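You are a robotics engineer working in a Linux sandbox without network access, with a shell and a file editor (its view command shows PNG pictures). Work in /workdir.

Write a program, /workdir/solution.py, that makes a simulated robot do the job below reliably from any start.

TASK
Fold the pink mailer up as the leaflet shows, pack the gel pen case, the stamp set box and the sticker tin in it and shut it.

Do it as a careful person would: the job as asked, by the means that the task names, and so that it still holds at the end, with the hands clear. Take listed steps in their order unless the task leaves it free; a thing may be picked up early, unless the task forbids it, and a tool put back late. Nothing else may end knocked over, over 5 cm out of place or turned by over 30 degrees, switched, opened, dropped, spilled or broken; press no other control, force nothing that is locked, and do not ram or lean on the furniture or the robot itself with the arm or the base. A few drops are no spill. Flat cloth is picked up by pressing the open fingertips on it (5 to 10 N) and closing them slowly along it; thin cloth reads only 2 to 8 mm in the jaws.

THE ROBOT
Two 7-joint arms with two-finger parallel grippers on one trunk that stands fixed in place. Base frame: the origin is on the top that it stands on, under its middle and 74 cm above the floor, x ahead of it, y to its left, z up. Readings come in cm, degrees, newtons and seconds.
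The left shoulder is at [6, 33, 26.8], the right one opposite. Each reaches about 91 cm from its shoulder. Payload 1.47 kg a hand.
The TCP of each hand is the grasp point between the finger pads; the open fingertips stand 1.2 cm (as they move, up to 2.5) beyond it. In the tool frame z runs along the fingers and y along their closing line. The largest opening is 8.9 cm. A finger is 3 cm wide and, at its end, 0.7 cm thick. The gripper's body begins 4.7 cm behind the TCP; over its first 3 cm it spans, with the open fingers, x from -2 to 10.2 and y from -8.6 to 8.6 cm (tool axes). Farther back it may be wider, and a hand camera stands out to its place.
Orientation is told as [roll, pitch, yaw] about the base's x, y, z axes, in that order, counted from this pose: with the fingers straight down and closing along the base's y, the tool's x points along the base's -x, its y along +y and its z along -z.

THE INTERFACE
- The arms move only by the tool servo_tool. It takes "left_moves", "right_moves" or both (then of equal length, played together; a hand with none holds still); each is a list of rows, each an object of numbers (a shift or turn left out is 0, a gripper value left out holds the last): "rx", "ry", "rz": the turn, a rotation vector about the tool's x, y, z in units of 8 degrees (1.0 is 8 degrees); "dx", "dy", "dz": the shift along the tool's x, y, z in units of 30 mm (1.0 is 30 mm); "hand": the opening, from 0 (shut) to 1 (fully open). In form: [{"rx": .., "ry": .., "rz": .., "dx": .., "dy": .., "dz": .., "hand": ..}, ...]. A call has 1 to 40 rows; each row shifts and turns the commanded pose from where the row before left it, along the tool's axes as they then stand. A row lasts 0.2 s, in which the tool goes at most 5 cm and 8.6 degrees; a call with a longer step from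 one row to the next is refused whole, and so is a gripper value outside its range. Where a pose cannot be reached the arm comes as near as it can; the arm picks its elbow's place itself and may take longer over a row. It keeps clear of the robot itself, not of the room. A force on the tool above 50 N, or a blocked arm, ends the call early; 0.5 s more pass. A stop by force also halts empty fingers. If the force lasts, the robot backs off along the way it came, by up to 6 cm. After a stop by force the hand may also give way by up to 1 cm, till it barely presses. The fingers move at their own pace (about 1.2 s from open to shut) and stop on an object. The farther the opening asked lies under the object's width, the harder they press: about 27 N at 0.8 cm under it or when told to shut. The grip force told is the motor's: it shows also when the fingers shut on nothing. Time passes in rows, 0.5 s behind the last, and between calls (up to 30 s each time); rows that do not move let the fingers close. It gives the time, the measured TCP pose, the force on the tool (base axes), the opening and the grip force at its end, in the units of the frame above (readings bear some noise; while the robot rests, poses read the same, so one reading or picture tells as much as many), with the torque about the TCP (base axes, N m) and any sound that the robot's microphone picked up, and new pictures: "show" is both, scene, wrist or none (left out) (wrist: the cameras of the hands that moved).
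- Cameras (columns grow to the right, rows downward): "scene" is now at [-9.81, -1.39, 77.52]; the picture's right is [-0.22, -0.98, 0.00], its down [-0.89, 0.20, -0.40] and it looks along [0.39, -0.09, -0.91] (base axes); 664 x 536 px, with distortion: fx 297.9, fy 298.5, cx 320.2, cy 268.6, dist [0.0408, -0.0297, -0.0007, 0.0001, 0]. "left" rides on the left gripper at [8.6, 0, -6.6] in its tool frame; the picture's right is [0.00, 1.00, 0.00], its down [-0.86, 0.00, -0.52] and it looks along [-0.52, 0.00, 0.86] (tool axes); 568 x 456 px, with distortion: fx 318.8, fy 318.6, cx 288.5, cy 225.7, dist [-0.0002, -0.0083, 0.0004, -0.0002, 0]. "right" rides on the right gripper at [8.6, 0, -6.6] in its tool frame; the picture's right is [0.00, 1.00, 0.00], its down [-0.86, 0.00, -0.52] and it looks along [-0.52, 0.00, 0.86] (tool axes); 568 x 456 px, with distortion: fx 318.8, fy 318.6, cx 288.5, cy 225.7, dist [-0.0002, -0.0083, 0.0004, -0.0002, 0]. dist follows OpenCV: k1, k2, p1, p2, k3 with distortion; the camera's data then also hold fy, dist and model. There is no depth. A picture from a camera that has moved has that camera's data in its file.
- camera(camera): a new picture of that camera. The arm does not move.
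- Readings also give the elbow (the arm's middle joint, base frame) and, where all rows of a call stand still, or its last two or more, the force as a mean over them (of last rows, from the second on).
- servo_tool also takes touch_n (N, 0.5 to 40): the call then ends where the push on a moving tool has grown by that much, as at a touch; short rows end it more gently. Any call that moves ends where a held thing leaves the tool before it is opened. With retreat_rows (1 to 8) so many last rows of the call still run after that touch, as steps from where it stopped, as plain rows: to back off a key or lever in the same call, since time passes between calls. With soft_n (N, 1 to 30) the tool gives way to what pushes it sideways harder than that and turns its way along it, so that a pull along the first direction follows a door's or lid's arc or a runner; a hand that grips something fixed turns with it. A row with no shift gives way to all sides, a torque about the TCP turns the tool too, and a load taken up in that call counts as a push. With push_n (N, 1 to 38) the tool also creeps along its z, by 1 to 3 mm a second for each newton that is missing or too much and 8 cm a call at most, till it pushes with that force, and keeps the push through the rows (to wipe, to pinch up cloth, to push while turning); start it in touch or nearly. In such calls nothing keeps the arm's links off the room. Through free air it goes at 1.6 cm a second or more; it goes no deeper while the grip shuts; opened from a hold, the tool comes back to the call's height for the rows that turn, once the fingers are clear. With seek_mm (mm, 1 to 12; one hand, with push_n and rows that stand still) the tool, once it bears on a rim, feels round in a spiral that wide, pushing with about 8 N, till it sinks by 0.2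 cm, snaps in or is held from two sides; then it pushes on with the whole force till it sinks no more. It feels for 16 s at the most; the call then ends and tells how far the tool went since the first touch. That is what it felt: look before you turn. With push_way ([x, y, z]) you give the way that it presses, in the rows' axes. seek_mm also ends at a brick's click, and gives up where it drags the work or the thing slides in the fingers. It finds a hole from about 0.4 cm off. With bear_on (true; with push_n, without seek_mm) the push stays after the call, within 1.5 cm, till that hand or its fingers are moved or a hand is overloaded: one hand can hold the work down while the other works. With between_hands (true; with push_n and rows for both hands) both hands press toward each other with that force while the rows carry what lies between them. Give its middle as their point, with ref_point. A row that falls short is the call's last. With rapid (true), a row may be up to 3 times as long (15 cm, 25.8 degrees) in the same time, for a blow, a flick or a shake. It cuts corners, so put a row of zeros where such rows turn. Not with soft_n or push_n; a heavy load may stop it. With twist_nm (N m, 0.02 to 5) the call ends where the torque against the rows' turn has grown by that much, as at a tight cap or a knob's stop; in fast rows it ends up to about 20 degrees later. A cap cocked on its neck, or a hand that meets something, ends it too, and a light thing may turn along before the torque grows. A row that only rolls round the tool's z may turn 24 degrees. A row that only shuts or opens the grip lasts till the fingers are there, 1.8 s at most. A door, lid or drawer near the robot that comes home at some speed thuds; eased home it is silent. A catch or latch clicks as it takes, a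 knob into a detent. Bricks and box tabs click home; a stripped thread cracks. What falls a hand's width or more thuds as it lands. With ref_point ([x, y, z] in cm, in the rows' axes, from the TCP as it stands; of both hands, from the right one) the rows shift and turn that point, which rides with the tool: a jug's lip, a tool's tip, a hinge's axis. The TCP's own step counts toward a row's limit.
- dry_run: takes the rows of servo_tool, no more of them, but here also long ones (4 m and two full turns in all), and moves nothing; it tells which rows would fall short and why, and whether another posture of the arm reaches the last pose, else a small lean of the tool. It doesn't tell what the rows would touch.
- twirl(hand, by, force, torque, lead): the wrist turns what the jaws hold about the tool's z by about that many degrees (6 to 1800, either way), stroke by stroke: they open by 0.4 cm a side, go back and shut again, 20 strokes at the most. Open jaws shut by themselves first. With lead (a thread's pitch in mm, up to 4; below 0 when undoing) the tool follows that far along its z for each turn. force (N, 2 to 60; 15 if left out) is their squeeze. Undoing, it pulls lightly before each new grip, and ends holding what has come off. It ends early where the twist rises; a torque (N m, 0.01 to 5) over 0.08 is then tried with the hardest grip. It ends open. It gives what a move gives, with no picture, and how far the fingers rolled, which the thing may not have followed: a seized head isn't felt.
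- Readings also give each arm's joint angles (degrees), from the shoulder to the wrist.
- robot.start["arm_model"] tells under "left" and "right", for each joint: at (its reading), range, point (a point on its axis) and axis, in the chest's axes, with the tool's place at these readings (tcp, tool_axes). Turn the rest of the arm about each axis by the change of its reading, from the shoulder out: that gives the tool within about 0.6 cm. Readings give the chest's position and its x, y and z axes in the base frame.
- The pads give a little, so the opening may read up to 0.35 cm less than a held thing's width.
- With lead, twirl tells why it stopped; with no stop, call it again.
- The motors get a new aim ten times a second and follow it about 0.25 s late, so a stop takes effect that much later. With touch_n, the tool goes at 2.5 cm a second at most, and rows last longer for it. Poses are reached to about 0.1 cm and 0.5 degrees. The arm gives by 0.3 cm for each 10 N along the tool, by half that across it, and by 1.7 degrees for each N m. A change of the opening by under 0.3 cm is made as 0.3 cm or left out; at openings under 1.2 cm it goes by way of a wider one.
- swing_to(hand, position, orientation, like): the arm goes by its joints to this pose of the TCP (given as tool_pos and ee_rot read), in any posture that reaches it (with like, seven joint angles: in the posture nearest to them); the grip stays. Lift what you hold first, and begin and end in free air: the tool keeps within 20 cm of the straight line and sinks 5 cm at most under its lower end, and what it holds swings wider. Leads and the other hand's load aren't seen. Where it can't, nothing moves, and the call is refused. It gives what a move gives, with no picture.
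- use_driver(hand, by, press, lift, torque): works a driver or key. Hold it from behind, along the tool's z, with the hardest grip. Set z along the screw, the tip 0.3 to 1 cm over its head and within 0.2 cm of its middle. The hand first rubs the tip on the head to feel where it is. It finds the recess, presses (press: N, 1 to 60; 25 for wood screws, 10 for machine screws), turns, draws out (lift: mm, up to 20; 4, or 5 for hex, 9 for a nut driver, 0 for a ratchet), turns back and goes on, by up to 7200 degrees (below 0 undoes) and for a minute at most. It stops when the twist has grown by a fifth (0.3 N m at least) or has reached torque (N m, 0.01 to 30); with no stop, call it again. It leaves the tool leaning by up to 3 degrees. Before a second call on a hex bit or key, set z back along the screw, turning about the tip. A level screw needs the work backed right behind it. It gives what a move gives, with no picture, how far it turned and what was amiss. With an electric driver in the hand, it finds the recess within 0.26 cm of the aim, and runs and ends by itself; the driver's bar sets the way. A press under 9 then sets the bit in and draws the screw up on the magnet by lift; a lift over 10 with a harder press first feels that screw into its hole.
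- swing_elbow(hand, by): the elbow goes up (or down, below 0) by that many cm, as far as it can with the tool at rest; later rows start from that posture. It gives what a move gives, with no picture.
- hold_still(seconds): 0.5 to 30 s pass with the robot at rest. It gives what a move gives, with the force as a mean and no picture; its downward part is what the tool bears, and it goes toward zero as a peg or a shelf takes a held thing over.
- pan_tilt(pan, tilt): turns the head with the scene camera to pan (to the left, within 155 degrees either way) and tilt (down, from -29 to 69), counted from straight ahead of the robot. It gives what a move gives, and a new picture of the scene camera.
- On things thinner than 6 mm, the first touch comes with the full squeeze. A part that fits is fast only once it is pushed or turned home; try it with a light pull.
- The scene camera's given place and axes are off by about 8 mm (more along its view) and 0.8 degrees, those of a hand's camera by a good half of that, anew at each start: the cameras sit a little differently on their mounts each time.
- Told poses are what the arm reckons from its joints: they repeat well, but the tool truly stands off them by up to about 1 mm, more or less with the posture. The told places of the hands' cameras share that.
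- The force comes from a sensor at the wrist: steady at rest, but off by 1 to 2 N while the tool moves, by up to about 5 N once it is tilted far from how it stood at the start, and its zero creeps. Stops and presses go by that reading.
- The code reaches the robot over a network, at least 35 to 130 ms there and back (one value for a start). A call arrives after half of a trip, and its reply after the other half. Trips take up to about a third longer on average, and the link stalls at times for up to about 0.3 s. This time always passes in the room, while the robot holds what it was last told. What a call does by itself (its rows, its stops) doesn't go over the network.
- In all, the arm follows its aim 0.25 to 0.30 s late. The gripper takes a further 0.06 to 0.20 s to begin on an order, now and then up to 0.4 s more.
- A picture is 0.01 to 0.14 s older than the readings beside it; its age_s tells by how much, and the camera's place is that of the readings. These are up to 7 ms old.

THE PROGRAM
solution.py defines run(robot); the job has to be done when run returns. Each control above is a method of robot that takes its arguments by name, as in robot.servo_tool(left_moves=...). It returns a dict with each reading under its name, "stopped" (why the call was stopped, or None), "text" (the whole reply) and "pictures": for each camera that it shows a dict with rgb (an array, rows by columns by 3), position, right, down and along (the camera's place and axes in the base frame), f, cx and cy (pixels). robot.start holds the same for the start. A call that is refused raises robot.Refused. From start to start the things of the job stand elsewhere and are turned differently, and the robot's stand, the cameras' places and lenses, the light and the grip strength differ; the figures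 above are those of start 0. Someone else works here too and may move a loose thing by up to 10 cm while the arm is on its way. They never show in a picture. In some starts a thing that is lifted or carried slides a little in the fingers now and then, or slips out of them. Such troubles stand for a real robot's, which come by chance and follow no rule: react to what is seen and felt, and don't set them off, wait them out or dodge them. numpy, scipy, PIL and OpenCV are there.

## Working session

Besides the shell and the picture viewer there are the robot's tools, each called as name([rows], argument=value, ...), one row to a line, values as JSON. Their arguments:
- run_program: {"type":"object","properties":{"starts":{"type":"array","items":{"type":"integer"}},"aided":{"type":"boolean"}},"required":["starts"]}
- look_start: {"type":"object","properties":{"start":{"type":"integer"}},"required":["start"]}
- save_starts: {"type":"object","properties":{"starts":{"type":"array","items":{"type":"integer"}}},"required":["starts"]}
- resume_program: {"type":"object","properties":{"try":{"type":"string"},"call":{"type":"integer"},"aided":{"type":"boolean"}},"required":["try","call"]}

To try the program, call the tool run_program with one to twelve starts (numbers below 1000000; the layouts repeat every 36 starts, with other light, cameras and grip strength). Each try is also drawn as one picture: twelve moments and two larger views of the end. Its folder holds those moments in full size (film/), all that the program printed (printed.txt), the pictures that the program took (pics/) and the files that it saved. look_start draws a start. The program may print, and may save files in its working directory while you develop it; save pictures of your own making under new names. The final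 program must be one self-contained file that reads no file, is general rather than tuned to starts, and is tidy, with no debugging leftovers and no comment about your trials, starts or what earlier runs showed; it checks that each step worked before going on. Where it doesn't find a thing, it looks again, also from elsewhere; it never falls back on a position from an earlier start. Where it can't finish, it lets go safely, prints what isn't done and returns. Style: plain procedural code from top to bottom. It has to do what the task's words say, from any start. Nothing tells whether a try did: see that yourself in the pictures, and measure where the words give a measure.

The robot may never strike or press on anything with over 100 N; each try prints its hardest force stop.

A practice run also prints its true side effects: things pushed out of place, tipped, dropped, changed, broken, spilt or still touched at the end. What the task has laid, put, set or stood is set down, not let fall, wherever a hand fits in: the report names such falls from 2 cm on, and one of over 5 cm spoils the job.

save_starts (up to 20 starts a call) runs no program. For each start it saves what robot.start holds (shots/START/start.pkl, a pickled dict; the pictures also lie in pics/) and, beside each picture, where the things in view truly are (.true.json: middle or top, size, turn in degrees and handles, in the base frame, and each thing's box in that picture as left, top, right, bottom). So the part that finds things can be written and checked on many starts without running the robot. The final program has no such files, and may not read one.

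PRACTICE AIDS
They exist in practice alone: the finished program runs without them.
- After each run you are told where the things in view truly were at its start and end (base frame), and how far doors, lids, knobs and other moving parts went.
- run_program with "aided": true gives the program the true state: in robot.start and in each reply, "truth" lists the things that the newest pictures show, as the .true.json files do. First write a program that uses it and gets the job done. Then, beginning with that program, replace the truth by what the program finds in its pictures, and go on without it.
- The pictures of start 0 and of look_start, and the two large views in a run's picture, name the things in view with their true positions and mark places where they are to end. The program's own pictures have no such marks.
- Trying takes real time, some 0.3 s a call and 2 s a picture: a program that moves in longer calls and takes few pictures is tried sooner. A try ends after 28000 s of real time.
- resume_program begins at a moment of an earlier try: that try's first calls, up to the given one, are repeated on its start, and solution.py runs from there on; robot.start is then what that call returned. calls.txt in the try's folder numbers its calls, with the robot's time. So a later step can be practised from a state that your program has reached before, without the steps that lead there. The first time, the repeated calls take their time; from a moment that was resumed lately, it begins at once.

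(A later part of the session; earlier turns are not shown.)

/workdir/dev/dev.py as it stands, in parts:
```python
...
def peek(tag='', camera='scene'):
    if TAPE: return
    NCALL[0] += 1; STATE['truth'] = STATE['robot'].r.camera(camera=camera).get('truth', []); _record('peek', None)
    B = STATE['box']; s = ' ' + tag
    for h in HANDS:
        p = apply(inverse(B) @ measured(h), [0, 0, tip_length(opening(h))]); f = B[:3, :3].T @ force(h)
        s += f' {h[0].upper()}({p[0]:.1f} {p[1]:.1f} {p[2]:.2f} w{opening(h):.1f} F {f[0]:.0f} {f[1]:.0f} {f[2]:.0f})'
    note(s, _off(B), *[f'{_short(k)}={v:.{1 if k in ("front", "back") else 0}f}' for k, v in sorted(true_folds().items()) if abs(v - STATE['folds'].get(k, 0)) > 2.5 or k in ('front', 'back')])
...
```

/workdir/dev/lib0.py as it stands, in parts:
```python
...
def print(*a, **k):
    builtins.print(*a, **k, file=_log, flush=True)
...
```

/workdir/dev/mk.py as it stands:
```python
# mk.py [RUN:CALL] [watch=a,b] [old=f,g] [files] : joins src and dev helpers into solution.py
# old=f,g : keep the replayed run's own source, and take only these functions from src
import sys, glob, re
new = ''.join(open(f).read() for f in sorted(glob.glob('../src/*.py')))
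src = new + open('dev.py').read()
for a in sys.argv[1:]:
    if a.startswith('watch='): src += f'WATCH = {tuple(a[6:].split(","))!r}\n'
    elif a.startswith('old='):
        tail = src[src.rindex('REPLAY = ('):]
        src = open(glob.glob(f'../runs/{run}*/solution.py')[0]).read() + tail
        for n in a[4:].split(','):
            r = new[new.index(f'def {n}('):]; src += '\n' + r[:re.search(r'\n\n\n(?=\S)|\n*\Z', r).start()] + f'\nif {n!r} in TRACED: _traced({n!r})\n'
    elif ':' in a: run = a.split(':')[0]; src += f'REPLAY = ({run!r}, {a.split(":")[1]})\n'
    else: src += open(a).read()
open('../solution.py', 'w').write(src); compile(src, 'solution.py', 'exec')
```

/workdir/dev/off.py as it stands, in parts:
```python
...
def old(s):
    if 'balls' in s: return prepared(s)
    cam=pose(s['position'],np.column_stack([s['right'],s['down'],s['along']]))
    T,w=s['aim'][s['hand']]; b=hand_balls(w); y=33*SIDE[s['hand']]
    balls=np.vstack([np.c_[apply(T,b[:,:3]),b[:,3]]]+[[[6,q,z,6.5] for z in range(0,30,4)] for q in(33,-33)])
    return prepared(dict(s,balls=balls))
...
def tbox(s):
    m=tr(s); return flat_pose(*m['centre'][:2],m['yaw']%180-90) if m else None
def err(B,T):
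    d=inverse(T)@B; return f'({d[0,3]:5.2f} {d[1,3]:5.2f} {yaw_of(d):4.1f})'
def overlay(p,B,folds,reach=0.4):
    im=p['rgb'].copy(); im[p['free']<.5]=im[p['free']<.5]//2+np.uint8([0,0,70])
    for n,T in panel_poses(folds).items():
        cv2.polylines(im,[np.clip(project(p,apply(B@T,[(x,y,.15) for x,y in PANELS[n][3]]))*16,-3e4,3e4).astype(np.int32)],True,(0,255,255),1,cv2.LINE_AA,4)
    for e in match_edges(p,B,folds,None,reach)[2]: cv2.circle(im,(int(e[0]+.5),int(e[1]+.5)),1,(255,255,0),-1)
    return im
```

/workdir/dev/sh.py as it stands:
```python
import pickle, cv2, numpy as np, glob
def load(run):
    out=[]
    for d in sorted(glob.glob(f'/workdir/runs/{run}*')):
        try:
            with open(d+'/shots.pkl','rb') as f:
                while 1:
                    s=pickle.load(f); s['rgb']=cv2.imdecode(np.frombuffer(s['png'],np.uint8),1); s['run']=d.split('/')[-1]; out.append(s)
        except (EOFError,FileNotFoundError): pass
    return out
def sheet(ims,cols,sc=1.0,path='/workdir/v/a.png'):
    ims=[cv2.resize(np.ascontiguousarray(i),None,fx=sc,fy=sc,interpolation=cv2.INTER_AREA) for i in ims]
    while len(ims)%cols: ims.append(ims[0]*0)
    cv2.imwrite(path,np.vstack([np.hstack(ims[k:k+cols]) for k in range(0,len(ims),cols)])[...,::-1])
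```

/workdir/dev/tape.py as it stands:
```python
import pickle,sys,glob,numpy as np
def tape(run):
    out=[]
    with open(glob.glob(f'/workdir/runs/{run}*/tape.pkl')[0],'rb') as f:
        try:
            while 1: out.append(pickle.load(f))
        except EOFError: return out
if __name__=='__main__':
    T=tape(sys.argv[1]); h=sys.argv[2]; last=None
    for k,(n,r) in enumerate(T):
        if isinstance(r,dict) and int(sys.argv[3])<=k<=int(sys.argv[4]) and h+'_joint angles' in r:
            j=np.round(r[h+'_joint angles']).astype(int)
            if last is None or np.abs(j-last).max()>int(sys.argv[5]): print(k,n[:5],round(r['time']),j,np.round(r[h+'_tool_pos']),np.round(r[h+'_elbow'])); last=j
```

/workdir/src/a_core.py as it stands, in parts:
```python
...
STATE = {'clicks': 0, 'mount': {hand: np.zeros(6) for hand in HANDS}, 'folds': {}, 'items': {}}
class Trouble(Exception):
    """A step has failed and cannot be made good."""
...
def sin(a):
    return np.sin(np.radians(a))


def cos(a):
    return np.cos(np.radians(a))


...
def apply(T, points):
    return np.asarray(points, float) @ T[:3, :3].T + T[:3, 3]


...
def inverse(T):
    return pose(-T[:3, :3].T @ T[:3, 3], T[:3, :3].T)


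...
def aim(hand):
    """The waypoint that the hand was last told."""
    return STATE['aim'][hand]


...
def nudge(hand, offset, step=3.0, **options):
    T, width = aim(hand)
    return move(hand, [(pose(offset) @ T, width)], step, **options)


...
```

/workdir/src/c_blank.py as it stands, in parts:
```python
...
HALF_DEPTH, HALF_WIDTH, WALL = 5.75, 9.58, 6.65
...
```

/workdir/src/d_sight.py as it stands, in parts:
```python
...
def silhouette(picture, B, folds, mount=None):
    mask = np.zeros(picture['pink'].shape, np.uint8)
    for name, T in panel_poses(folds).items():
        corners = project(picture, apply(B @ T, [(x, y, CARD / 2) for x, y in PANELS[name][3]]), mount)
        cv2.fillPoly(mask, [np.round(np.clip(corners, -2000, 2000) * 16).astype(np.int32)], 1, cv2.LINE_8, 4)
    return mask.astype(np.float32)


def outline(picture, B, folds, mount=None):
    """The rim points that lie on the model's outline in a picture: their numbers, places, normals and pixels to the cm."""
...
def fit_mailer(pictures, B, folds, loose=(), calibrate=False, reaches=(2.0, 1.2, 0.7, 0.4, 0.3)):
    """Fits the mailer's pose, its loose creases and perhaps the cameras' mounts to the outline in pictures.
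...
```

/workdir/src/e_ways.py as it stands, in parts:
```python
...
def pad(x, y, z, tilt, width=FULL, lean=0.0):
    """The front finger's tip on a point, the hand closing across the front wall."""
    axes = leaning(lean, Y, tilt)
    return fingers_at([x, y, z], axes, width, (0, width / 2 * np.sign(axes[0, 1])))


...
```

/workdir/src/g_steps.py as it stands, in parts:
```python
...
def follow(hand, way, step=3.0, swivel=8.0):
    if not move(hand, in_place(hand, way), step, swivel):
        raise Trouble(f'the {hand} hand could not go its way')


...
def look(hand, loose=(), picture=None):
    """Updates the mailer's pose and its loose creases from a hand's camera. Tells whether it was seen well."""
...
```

View /workdir/v/a.png

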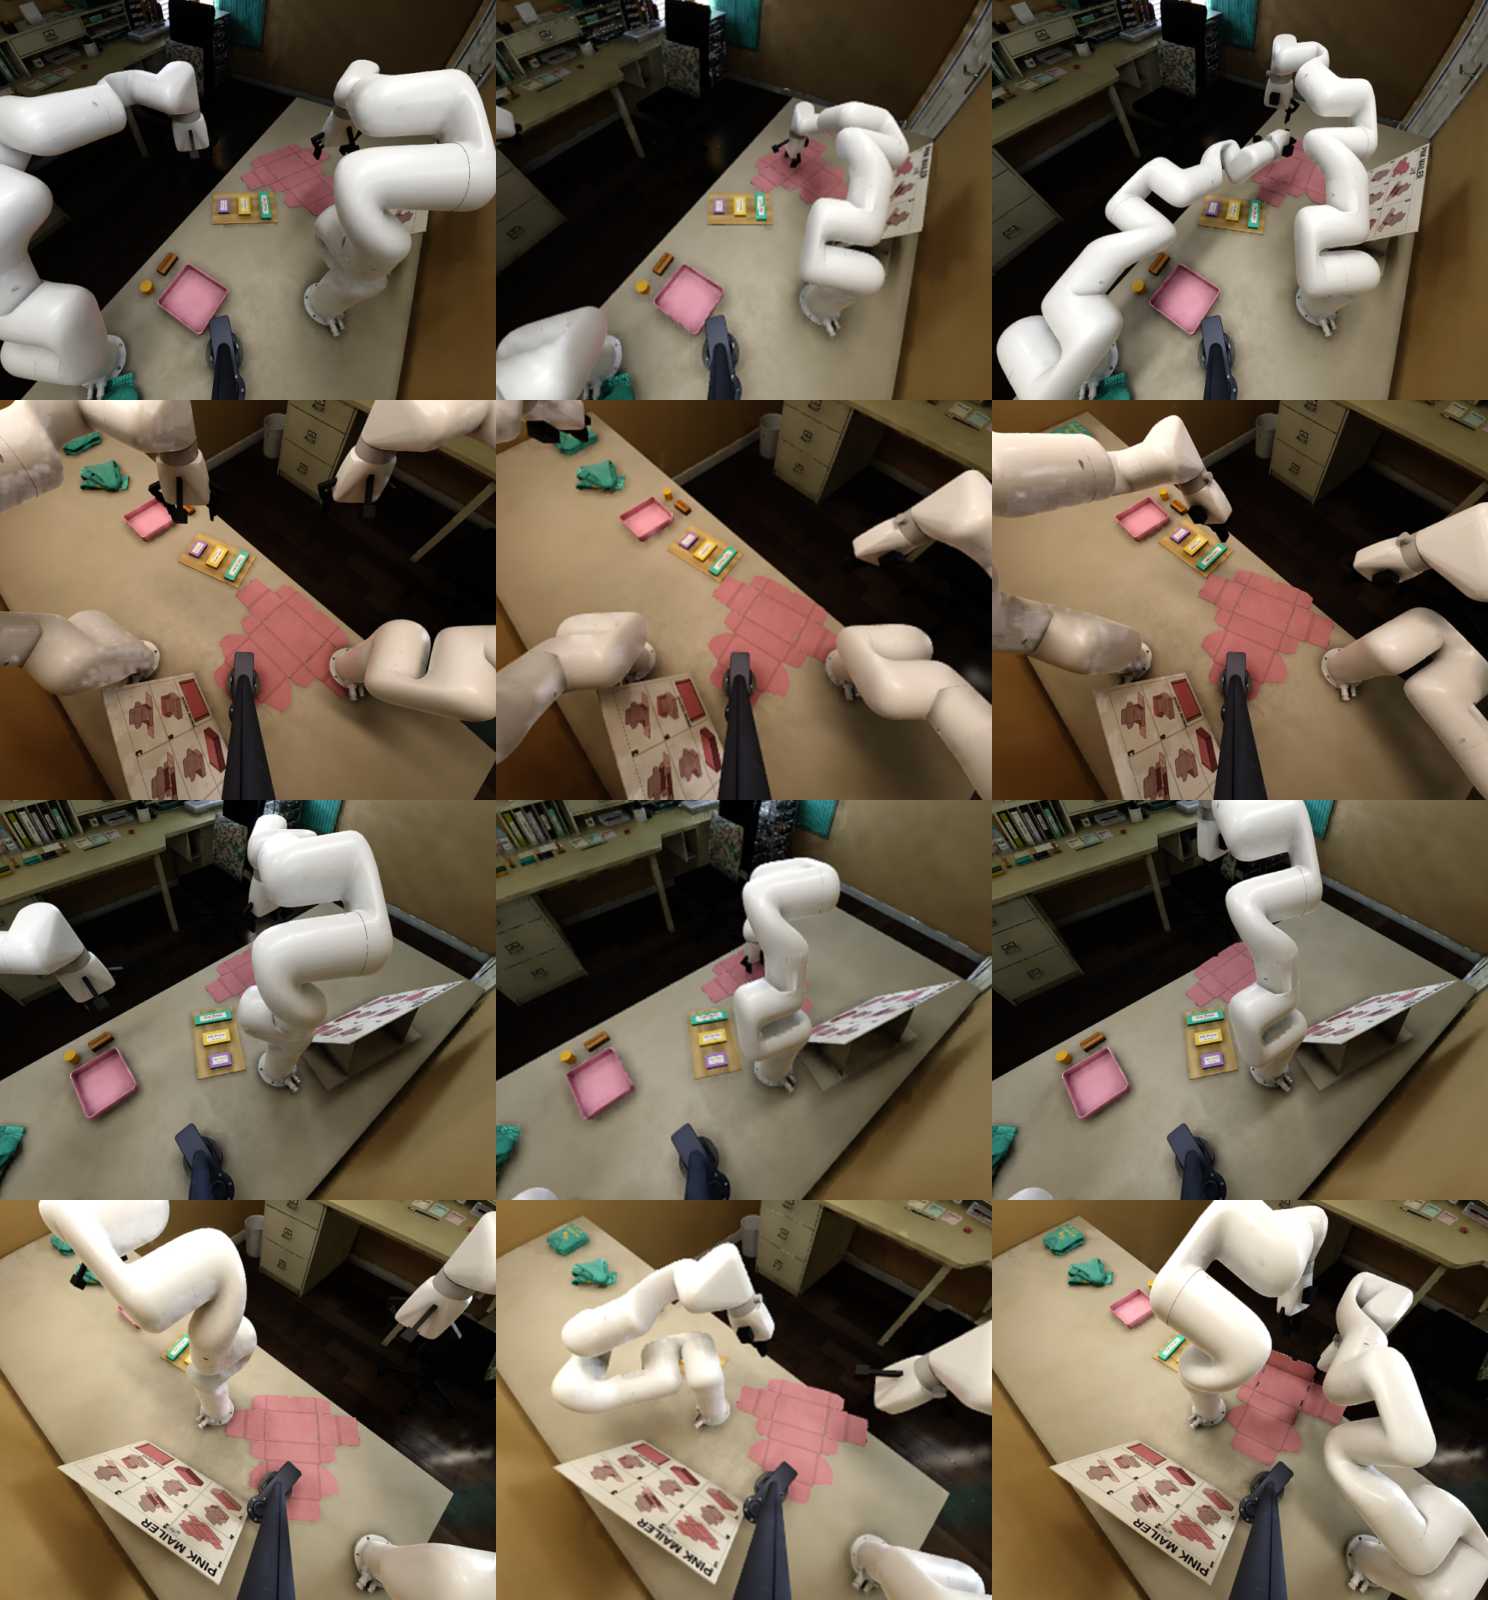

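```bash
cd /workdir/dev; cat > v1.py <<'E'
from off import *
ims=[]
for a in sys.argv[1:]:
    run,c=a.split(':'); s=next(s for s in load(run) if s['call']==int(c)); STATE['mount']=s['mount']; p=old(s); B=tbox(s)
    B,folds,_,share=fit_mailer([p],B,s['folds']); print(a,round(share,2),len(outline(p,B,folds)[0]),err(B,tbox(s)),'pink',np.median(p['pink'][silhouette(p,B,folds)*p['free']>0]).round(2))
    ims.append(overlay(p,B,folds))
sheet(ims,3 if len(ims)>4 else 2,0.85)
E
python3 v1.py 060_start19:11 060_start19:33 060_start6:11 060_start6:37 060_start11:70 060_start11:72
```

```text
060_start19:11 0.29 192 (-0.30  0.18  0.5) pink 0.46
060_start19:33 0.36 205 (-0.00  0.18  0.2) pink 0.45
060_start6:11 0.41 172 (-0.55 -0.48  0.4) pink 0.36
060_start6:37 0.48 216 (-0.16  0.05  1.1) pink 0.34
060_start11:70 0.47 149 ( 0.60  0.26  0.6) pink 0.43
060_start11:72 0.37 203 ( 0.08  0.44  0.5) pink 0.42
```

View /workdir/v/a.png

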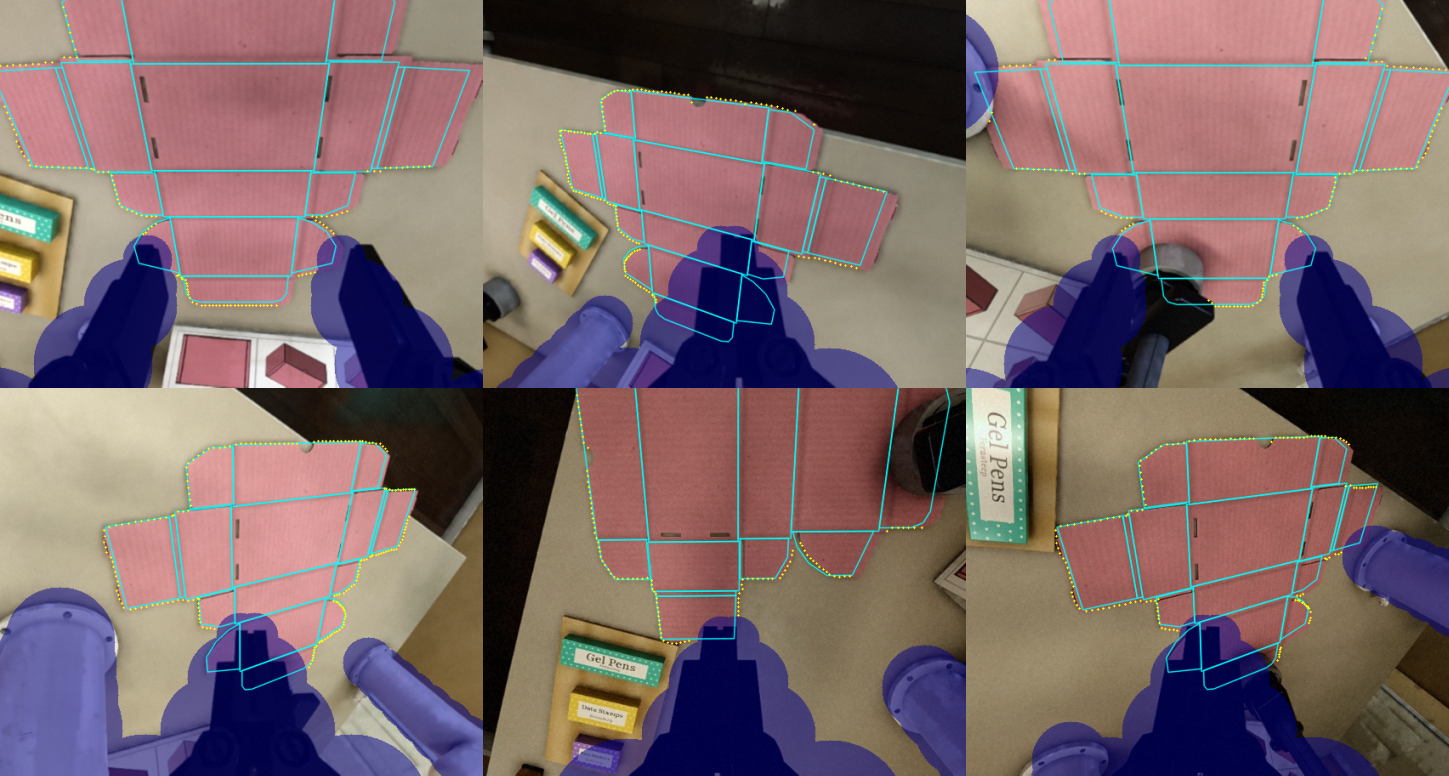

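```bash
cd /workdir/dev; python3 tape.py 060_start6 right 30 96 25 | sed 's/  */ /g'; grep -n "plan\|==" ../runs/060_start6/log.txt | cut -c1-90; python3 tape.py 060_start6 left 0 96 25 | sed 's/  */ /g'; python3 - <<'E'
from tape import *
T=tape('060_start6'); print(T[42][1]['text'][:600])
E
```

```text
30 servo 63 [ -5 -43 -1 130 4 56 -7] [ 44. -36. 47.] [-10. -32. 52.]
33 servo 68 [ 15 -6 11 124 30 65 -13] [41. -5. 24.] [ 8. -31. 57.]
38 servo 78 [ 30 -23 13 135 22 65 -84] [29. -3. 26.] [ -0. -35. 56.]
40 servo 82 [ 16 -7 12 125 30 65 -12] [40. -5. 24.] [ 7. -31. 57.]
44 servo 90 [ 35 -8 26 154 88 17 -17] [27. 3. 11.] [ 5. -31. 56.]
46 servo 92 [ 35 10 24 146 119 14 -56] [27. 2. 3.] [ 13. -26. 55.]
61 servo 111 [ 33 -12 27 155 80 20 -9] [27. 2. 13.] [ 3. -32. 56.]
62 servo 117 [ 16 -5 12 123 29 65 -13] [41. -5. 24.] [ 8. -31. 56.]
67 servo 126 [ 72 -28 -10 167 -87 13 95] [20. 0. 15.] [ 4. -42. 55.]
68 servo 127 [ 82 1 -13 157 -141 21 160] [20. 0. 3.] [ 8. -27. 56.]
72 servo 134 [ 19 -71 12 166 -147 -50 146] [ 17. -15. 23.] [-19. -41. 41.]
73 servo 137 [ -4 -2 13 118 -152 -64 174] [ 36. -16. 26.] [ 10. -32. 56.]
77 servo 156 [ -90 -26 89 118 -126 -74 155] [ 38. -12. 24.] [ 11. -20. 53.]
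80 servo 162 [-76 -64 74 115 -95 -94 176] [34. 3. 24.] [ 5. -7. 41.]
84 servo 168 [-122 -59 145 99 -81 -74 127] [38. 12. 5.] [ 23. -12. 38.]
90 servo 189 [-118 -46 121 73 -117 -87 165] [44. 3. 24.] [ 21. -15. 45.]
93 servo 192 [ -96 -74 95 70 -104 -95 176] [36. 9. 14.] [14. -5. 35.]
1:[17s c9] == drag
17:[82s c41] == raise_front left
21:[111s c61] plan tuck 4 [array([31.,  6.,  3.])] (np.float64(0.5), np.float64(6.2))
22:[119s c63] == raise_back left
25:[156s c78] plan inner 11 [array([ 31.,  23., -10.])] (np.float64(1.2), np.float64(1.4))
28:[164s c83] == fold_ears right
30:[189s c91] == take_ears right
0 start 0 [-86 -15 -3 124 -1 71 92] [ 7. 73. 28.] [ 6. 30. 56.]
2 swing 5 [ -6 -37 0 113 1 89 -6] [37. 36. 47.] [-7. 32. 53.]
6 servo 14 [ -5 -43 -1 129 4 56 -7] [44. 36. 47.] [-10. 32. 52.]
10 servo 26 [ 4 -56 44 149 36 80 66] [20. 9. 22.] [-16. 31. 46.]
12 servo 29 [ -4 -22 75 164 46 30 69] [20. 9. 3.] [-3. 27. 54.]
15 servo 35 [-19 13 61 151 -28 25 46] [30. 7. 2.] [16. 32. 55.]
16 servo 36 [-60 10 104 152 -19 32 40] [30. 7. 6.] [12. 34. 56.]
17 servo 38 [-77 34 131 139 -27 68 50] [30. 7. 22.] [13. 46. 53.]
18 servo 40 [-121 82 133 158 -32 77 53] [30. 26. 24.] [-6. 59. 34.]
20 swing 43 [-172 54 170 160 17 70 6] [30. 26. 24.] [-15. 37. 48.]
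23 servo 50 [-104 32 158 146 -13 66 94] [26. 8. 22.] [ 5. 45. 54.]
25 servo 53 [-92 3 142 160 -4 22 85] [26. 8. 3.] [ 9. 30. 56.]
28 servo 58 [-92 -5 140 154 10 22 22] [30. 8. 2.] [10. 26. 56.]
29 servo 60 [-102 27 151 141 -14 64 41] [30. 8. 22.] [ 7. 43. 55.]
30 servo 63 [-135 72 139 159 -20 71 41] [30. 27. 24.] [-10. 54. 40.]
34 servo 71 [-103 79 162 162 -20 81 7] [19. 17. 26.] [ 1. 60. 37.]
36 servo 74 [-149 91 151 168 -15 82 53] [24. 28. 24.] [-18. 50. 31.]
42 swing 84 [-175 81 166 169 8 80 28] [24. 28. 24.] [-22. 37. 36.]
43 servo 88 [-142 23 170 153 -2 51 147] [33. 17. 14.] [ 1. 38. 56.]
51 servo 97 [-120 -2 151 158 9 23 140] [33. 16. 2.] [11. 30. 56.]
63 servo 119 [-103 -13 129 139 42 48 89] [37. 11. 5.] [12. 24. 55.]
64 servo 120 [-94 1 128 154 32 21 98] [36. 11. 6.] [10. 31. 56.]
71 servo 132 [-117 52 169 172 -9 44 153] [22. 10. 17.] [-2. 51. 49.]
76 servo 153 [-77 3 111 154 28 20 100] [36. 11. 6.] [11. 32. 56.]
80 servo 162 [-111 17 113 160 -1 28 87] [37. 26. 6.] [ 8. 41. 55.]
92 servo 190 [-74 10 75 147 14 44 75] [38. 26. 5.] [13. 38. 55.]
95 servo 196 [-63 -31 52 131 37 91 60] [38. 26. 24.] [ 4. 20. 54.]
time: 83.5
left_tool_pos: [24.4, 28.2, 24.26]
left_ee_rot: [25.0, 0.0, -152.4]
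left_wrist_force: [-0.3, -0.6, 0.7]
left_ft_torque: [0.13, -0.04, 0.05]
left_gripper_width: 0.0
left_gripper_force: 16.4
left_joint angles: [-175.1, 80.8, 166.0, 168.7, 8.1, 79.6, 28.1]
left_elbow: [-21.9, 36.71, 36.5]
left hand out of reach, approached as far as the arm can: row 1
right_tool_pos: [39.94, -4.71, 24.22]
right_ee_rot: [-25.1, 0.0, -153.6]
right_wrist_force: [0.1, -0.2, -0.1]
right_ft_torque: [0.03, 0.0, 0.01]
right_gripper_width: 0.0
right_gripper_force: 22.9
right_joint angles: [15.8, -7.0, 11.9, 124
```

```bash
cd /workdir/dev; cat > x1.py <<'E'
_fd = feel_down
def feel_down(lead, *a):
    y = 4.0 if abs(apply(inverse(STATE['box']), aim(lead)[0][:3,3])[1]) > 2 else 0.5
    for extra in (0.0, 0.12, 0.24, 0.36):
        _fd(lead, *a); peek('felt')
        for k in range(4):
            nudge(lead, STATE['box'][:3, :3] @ [-0.35, 0, -extra / 4], 0.25); peek()
        follow(lead, [pad(HALF_DEPTH + WALL * cos(a) - 1.1, y, WALL * sin(a) - 0.3, 3) for a in (4,)]); peek('up')
        follow(lead, [pad(13.5, y, 1, 3)]); look(lead)
        follow(lead, [pad(13.0, y, 1.0, 3), pad(12.9, y, 0.25, 3)])
    raise Trouble('end')
def stand_clear(): pass
E
python3 mk.py 060_start2:28 old=sin x1.py
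```

```text
(no output)
```

resume_program(try="060_start2", call=28, aided=true)

```text
start 2: the program ran to its end; ended at 102 s after 70 calls; force stops 0; side effects: order box is still touched; picture: runs/061_start2/film.png
truly, at the start (base frame, cm): pink mailer middle [29.5, -10.8, 0.2], turned 125.0 degrees; gel pen case middle [21.9, 25.5, 1.4], turned 91.0 degrees; pink mailer inside top [29.2, -11.0, 0.3], turned 125.0 degrees; stamp set box middle [30.4, 25.7, 1.5], turned 91.0 degrees; sticker tin middle [38.9, 25.8, 1.4], turned 91.0 degrees; pink mailer left front ear middle [43.7, -15.3, 0.2], turned to -0.0 degrees (shut 90.0, open 0.0); pink mailer front wall middle [37.0, -5.6, 0.2], turned to 0.0 degrees (shut 90.0, open 0.0); pink mailer left outer wall middle [37.0, -21.4, 0.2], turned to -0.0 degrees (shut 90.0, open 0.0); pink mailer left wall top middle [39.1, -24.4, 0.2], turned to 0.0 degrees (shut 90.0, open 0.0); pink mailer left inner wall middle [41.2, -27.4, 0.2], turned to 0.0 degrees (shut 90.0, open 0.0); order board middle [30.4, 25.7, 0.3], turned 91.0 degrees; pink mailer right front ear middle [30.1, 4.0, 0.2], turned to -0.0 degrees (shut 90.0, open 0.0); burnisher middle [41.5, 54.0, 1.2], turned 94.0 degrees; pink mailer left back ear middle [29.0, -25.6, 0.2], turned to 0.0 degrees (shut 90.0, open 0.0); pink mailer back wall middle [22.1, -16.1, 0.2], turned to -0.0 degrees (shut 90.0, open 0.0); pink mailer right outer wall middle [22.1, -0.2, 0.2], turned to -0.0 degrees (shut 90.0, open 0.0)
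truly, at the end (base frame, cm): pink mailer middle [29.0, -11.6, 0.2], turned 121.0 degrees; pink mailer inside top [28.7, -11.8, 0.3], turned 121.0 degrees; stamp set box middle [30.4, 25.7, 1.5], turned 91.0 degrees; sticker tin middle [38.9, 25.8, 1.4], turned 91.0 degrees; pink mailer front wall middle [36.8, -6.9, 0.2], turned to 0.8 degrees (shut 90.0, open 0.0); pink mailer back wall middle [21.2, -16.4, 0.2], turned to 0.0 degrees (shut 90.0, open 0.0); pink mailer left front ear middle [42.8, -17.0, 0.2], turned to -0.0 degrees (shut 90.0, open 0.0); pink mailer right outer wall middle [22.3, -0.6, 0.2], turned to 0.0 degrees (shut 90.0, open 0.0); pink mailer right back ear middle [15.2, -6.2, 0.2], turned to 0.0 degrees (shut 90.0, open 0.0); pink mailer left outer wall middle [35.8, -22.7, 0.2], turned to 0.2 degrees (shut 90.0, open 0.0); pink mailer right front ear middle [30.5, 3.1, 0.2], turned to 0.0 degrees (shut 90.0, open 0.0); pink mailer left wall top middle [37.7, -25.8, 0.2], turned to -0.0 degrees (shut 90.0, open 0.0); pink mailer lid middle [13.6, -21.0, 0.2], turned to -0.0 degrees (shut 90.0, open 0.0); pink mailer right lid wing middle [7.9, -11.7, 0.2], turned to 0.0 degrees (shut 90.0, open 0.0); pink mailer left back ear middle [27.5, -26.4, 0.2], turned to 0.0 degrees (shut 90.0, open 0.0); pink mailer left inner wall middle [39.6, -28.9, 0.2], turned to -0.0 degrees (shut 90.0, open 0.0)
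truly, parts that move: pink mailer left front ear turns from 90 (shut) to 0 (open) degrees: -0 at the start, -0 to -0 on the way, -0 at the end; pink mailer front wall turns from 90 (shut) to 0 (open) degrees: 0 at the start, 0 to 4.7 on the way, 0.8 at the end; pink mailer left outer wall turns from 90 (shut) to 0 (open) degrees: -0 at the start, -0 to 0.2 on the way, 0.2 at the end; pink mailer left wall top turns from 90 (shut) to 0 (open) degrees: 0 at the start, 0 to 0 on the way, -0 at the end; pink mailer left inner wall turns from 90 (shut) to 0 (open) degrees: 0 at the start, 0 to 0 on the way, -0 at the end; pink mailer right front ear turns from 90 (shut) to 0 (open) degrees: -0 at the start, -0 to -0 on the way, 0 at the end; pink mailer left back ear turns from 90 (shut) to 0 (open) degrees: 0 at the start, 0 to 0 on the way, 0 at the end; pink mailer back wall turns from 90 (shut) to 0 (open) degrees: -0 at the start, -0 to -0 on the way, 0 at the end
Not done: folding the mailer, packing it, shutting it; end.
```

```bash
cd /workdir; cat $(ls -d runs/* | tail -1)/log.txt | sed 's/back=[-0-9.]* //; s/^\[[0-9]*s//; s/ z0.2 y-*0 t0//'
```

```text
--- live 28 52.7 52.8
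 c28] look r ok 0.96 moved(-0.0 -0.0 0) | true (0.0 0.1)
 c34]  felt L(-2.7 4.0 0.29 w0.0 F 2 7 25) R(8.6 -4.0 0.22 w8.9 F 0 0 3) (-0.0 0.0) front=0.0
 c36]   L(-2.7 4.0 0.29 w0.0 F 2 7 25) R(8.5 -4.0 0.24 w8.9 F 2 0 4) (-0.0 0.0) front=0.0
 c38]   L(-2.7 4.0 0.29 w0.0 F 2 7 25) R(8.2 -4.0 0.24 w8.9 F 2 0 4) (-0.0 0.0) front=0.0
 c40]   L(-2.7 4.0 0.29 w0.0 F 2 7 25) R(7.9 -4.0 0.25 w8.9 F 6 0 2) (-0.0 0.0) front=-0.0
 c42]   L(-2.8 4.0 0.28 w0.0 F 1 5 23) R(7.7 -4.1 0.30 w8.9 F 8 -2 1) (-0.2 -0.0) front=0.4
 c44]  up L(-2.9 4.0 0.30 w0.0 F -0 7 24) R(7.5 -4.2 0.63 w8.9 F 8 -2 0) (-0.4 0.0 z0.2 y-1 t0) front=3.1
 c46] look r ok 0.75 moved(-0.2 -0.1 -1) | true (-0.1 0.1)
 c51]  felt L(-2.7 4.0 0.30 w0.0 F -0 6 24) R(8.6 -4.0 0.25 w8.9 F -0 0 3) (-0.1 0.0) front=1.1
 c53]   L(-2.7 4.0 0.30 w0.0 F -0 6 24) R(8.4 -3.9 0.25 w8.9 F 2 0 3) (-0.1 0.0) front=1.1
 c55]   L(-2.7 4.0 0.30 w0.0 F -0 6 24) R(8.0 -4.0 0.27 w8.9 F 2 0 3) (-0.1 0.0) front=1.1
 c57]   L(-2.7 4.0 0.30 w0.0 F -0 6 24) R(7.9 -4.0 0.26 w8.9 F 5 0 2) (-0.1 0.0) front=1.1
 c59]   L(-2.8 3.9 0.30 w0.0 F -1 6 23) R(7.7 -4.1 0.31 w8.9 F 9 -2 -0) (-0.2 -0.0) front=1.5
 c61]  up L(-2.8 3.9 0.30 w0.0 F -1 5 23) R(7.6 -4.2 0.67 w8.9 F 10 -3 -0) (-0.3 -0.0 z0.2 y-1 t0) front=4.6
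 c63] look r ok 0.75 moved(-0.2 -0.1 -1) | true (-0.1 0.1)
 c68]  felt L(-2.6 4.0 0.30 w0.0 F -2 5 23) R(8.7 -3.9 0.27 w8.9 F -0 0 3) (-0.1 0.1) front=0.8
 c70]   L(-2.6 4.0 0.30 w0.0 F -1 4 23) R(8.4 -3.9 0.26 w8.9 F 2 0 3) (-0.1 0.1) front=0.8
 c72]   L(-2.6 4.0 0.30 w0.0 F -1 4 23) R(8.1 -4.0 0.26 w8.9 F 2 0 3) (-0.1 0.1) front=0.8
 c74]   L(-2.6 4.0 0.30 w0.0 F -1 5 23) R(7.9 -4.0 0.22 w8.9 F 4 0 4) (-0.1 0.1) front=0.8
 c76]   L(-2.7 4.0 0.30 w0.0 F -1 4 23) R(7.9 -4.0 0.23 w8.9 F 9 -2 1) (-0.1 -0.0) front=0.8
 c78]  up L(-2.7 4.0 0.30 w0.0 F -2 4 23) R(7.6 -4.2 0.72 w8.9 F 11 -3 -0) (-0.3 -0.0 z0.2 y-1 t0) front=4.7
 c80] look r ok 0.75 moved(-0.2 -0.1 -1) | true (-0.1 0.0)
 c85]  felt L(-2.6 4.0 0.28 w0.0 F -2 4 23) R(8.7 -4.0 0.26 w8.9 F 0 0 3) (-0.1 0.0) front=0.9
 c87]   L(-2.6 3.9 0.28 w0.0 F -2 4 22) R(8.5 -3.9 0.26 w8.9 F 2 -0 3) (-0.1 0.0) front=0.9
 c89]   L(-2.6 3.9 0.28 w0.0 F -2 4 23) R(8.3 -4.0 0.24 w8.9 F 3 -0 4) (-0.1 0.0) front=0.9
 c91]   L(-2.6 3.9 0.28 w0.0 F -2 4 22) R(8.0 -4.0 0.25 w8.9 F 3 1 5) (-0.1 0.0) front=0.9
 c93]   L(-2.6 3.9 0.28 w0.0 F -2 4 22) R(7.9 -4.0 0.21 w8.9 F 7 0 4) (-0.1 0.0) front=0.9
 c95]  up L(-2.7 3.9 0.28 w0.0 F -3 3 22) R(7.7 -4.1 0.69 w8.9 F 10 -3 -1) (-0.2 0.0 z0.2 y-1 t0) front=4.6
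 c97] look r ok 0.75 moved(-0.2 -0.1 -1) | true (-0.1 0.1)
 c98] TROUBLE end
```

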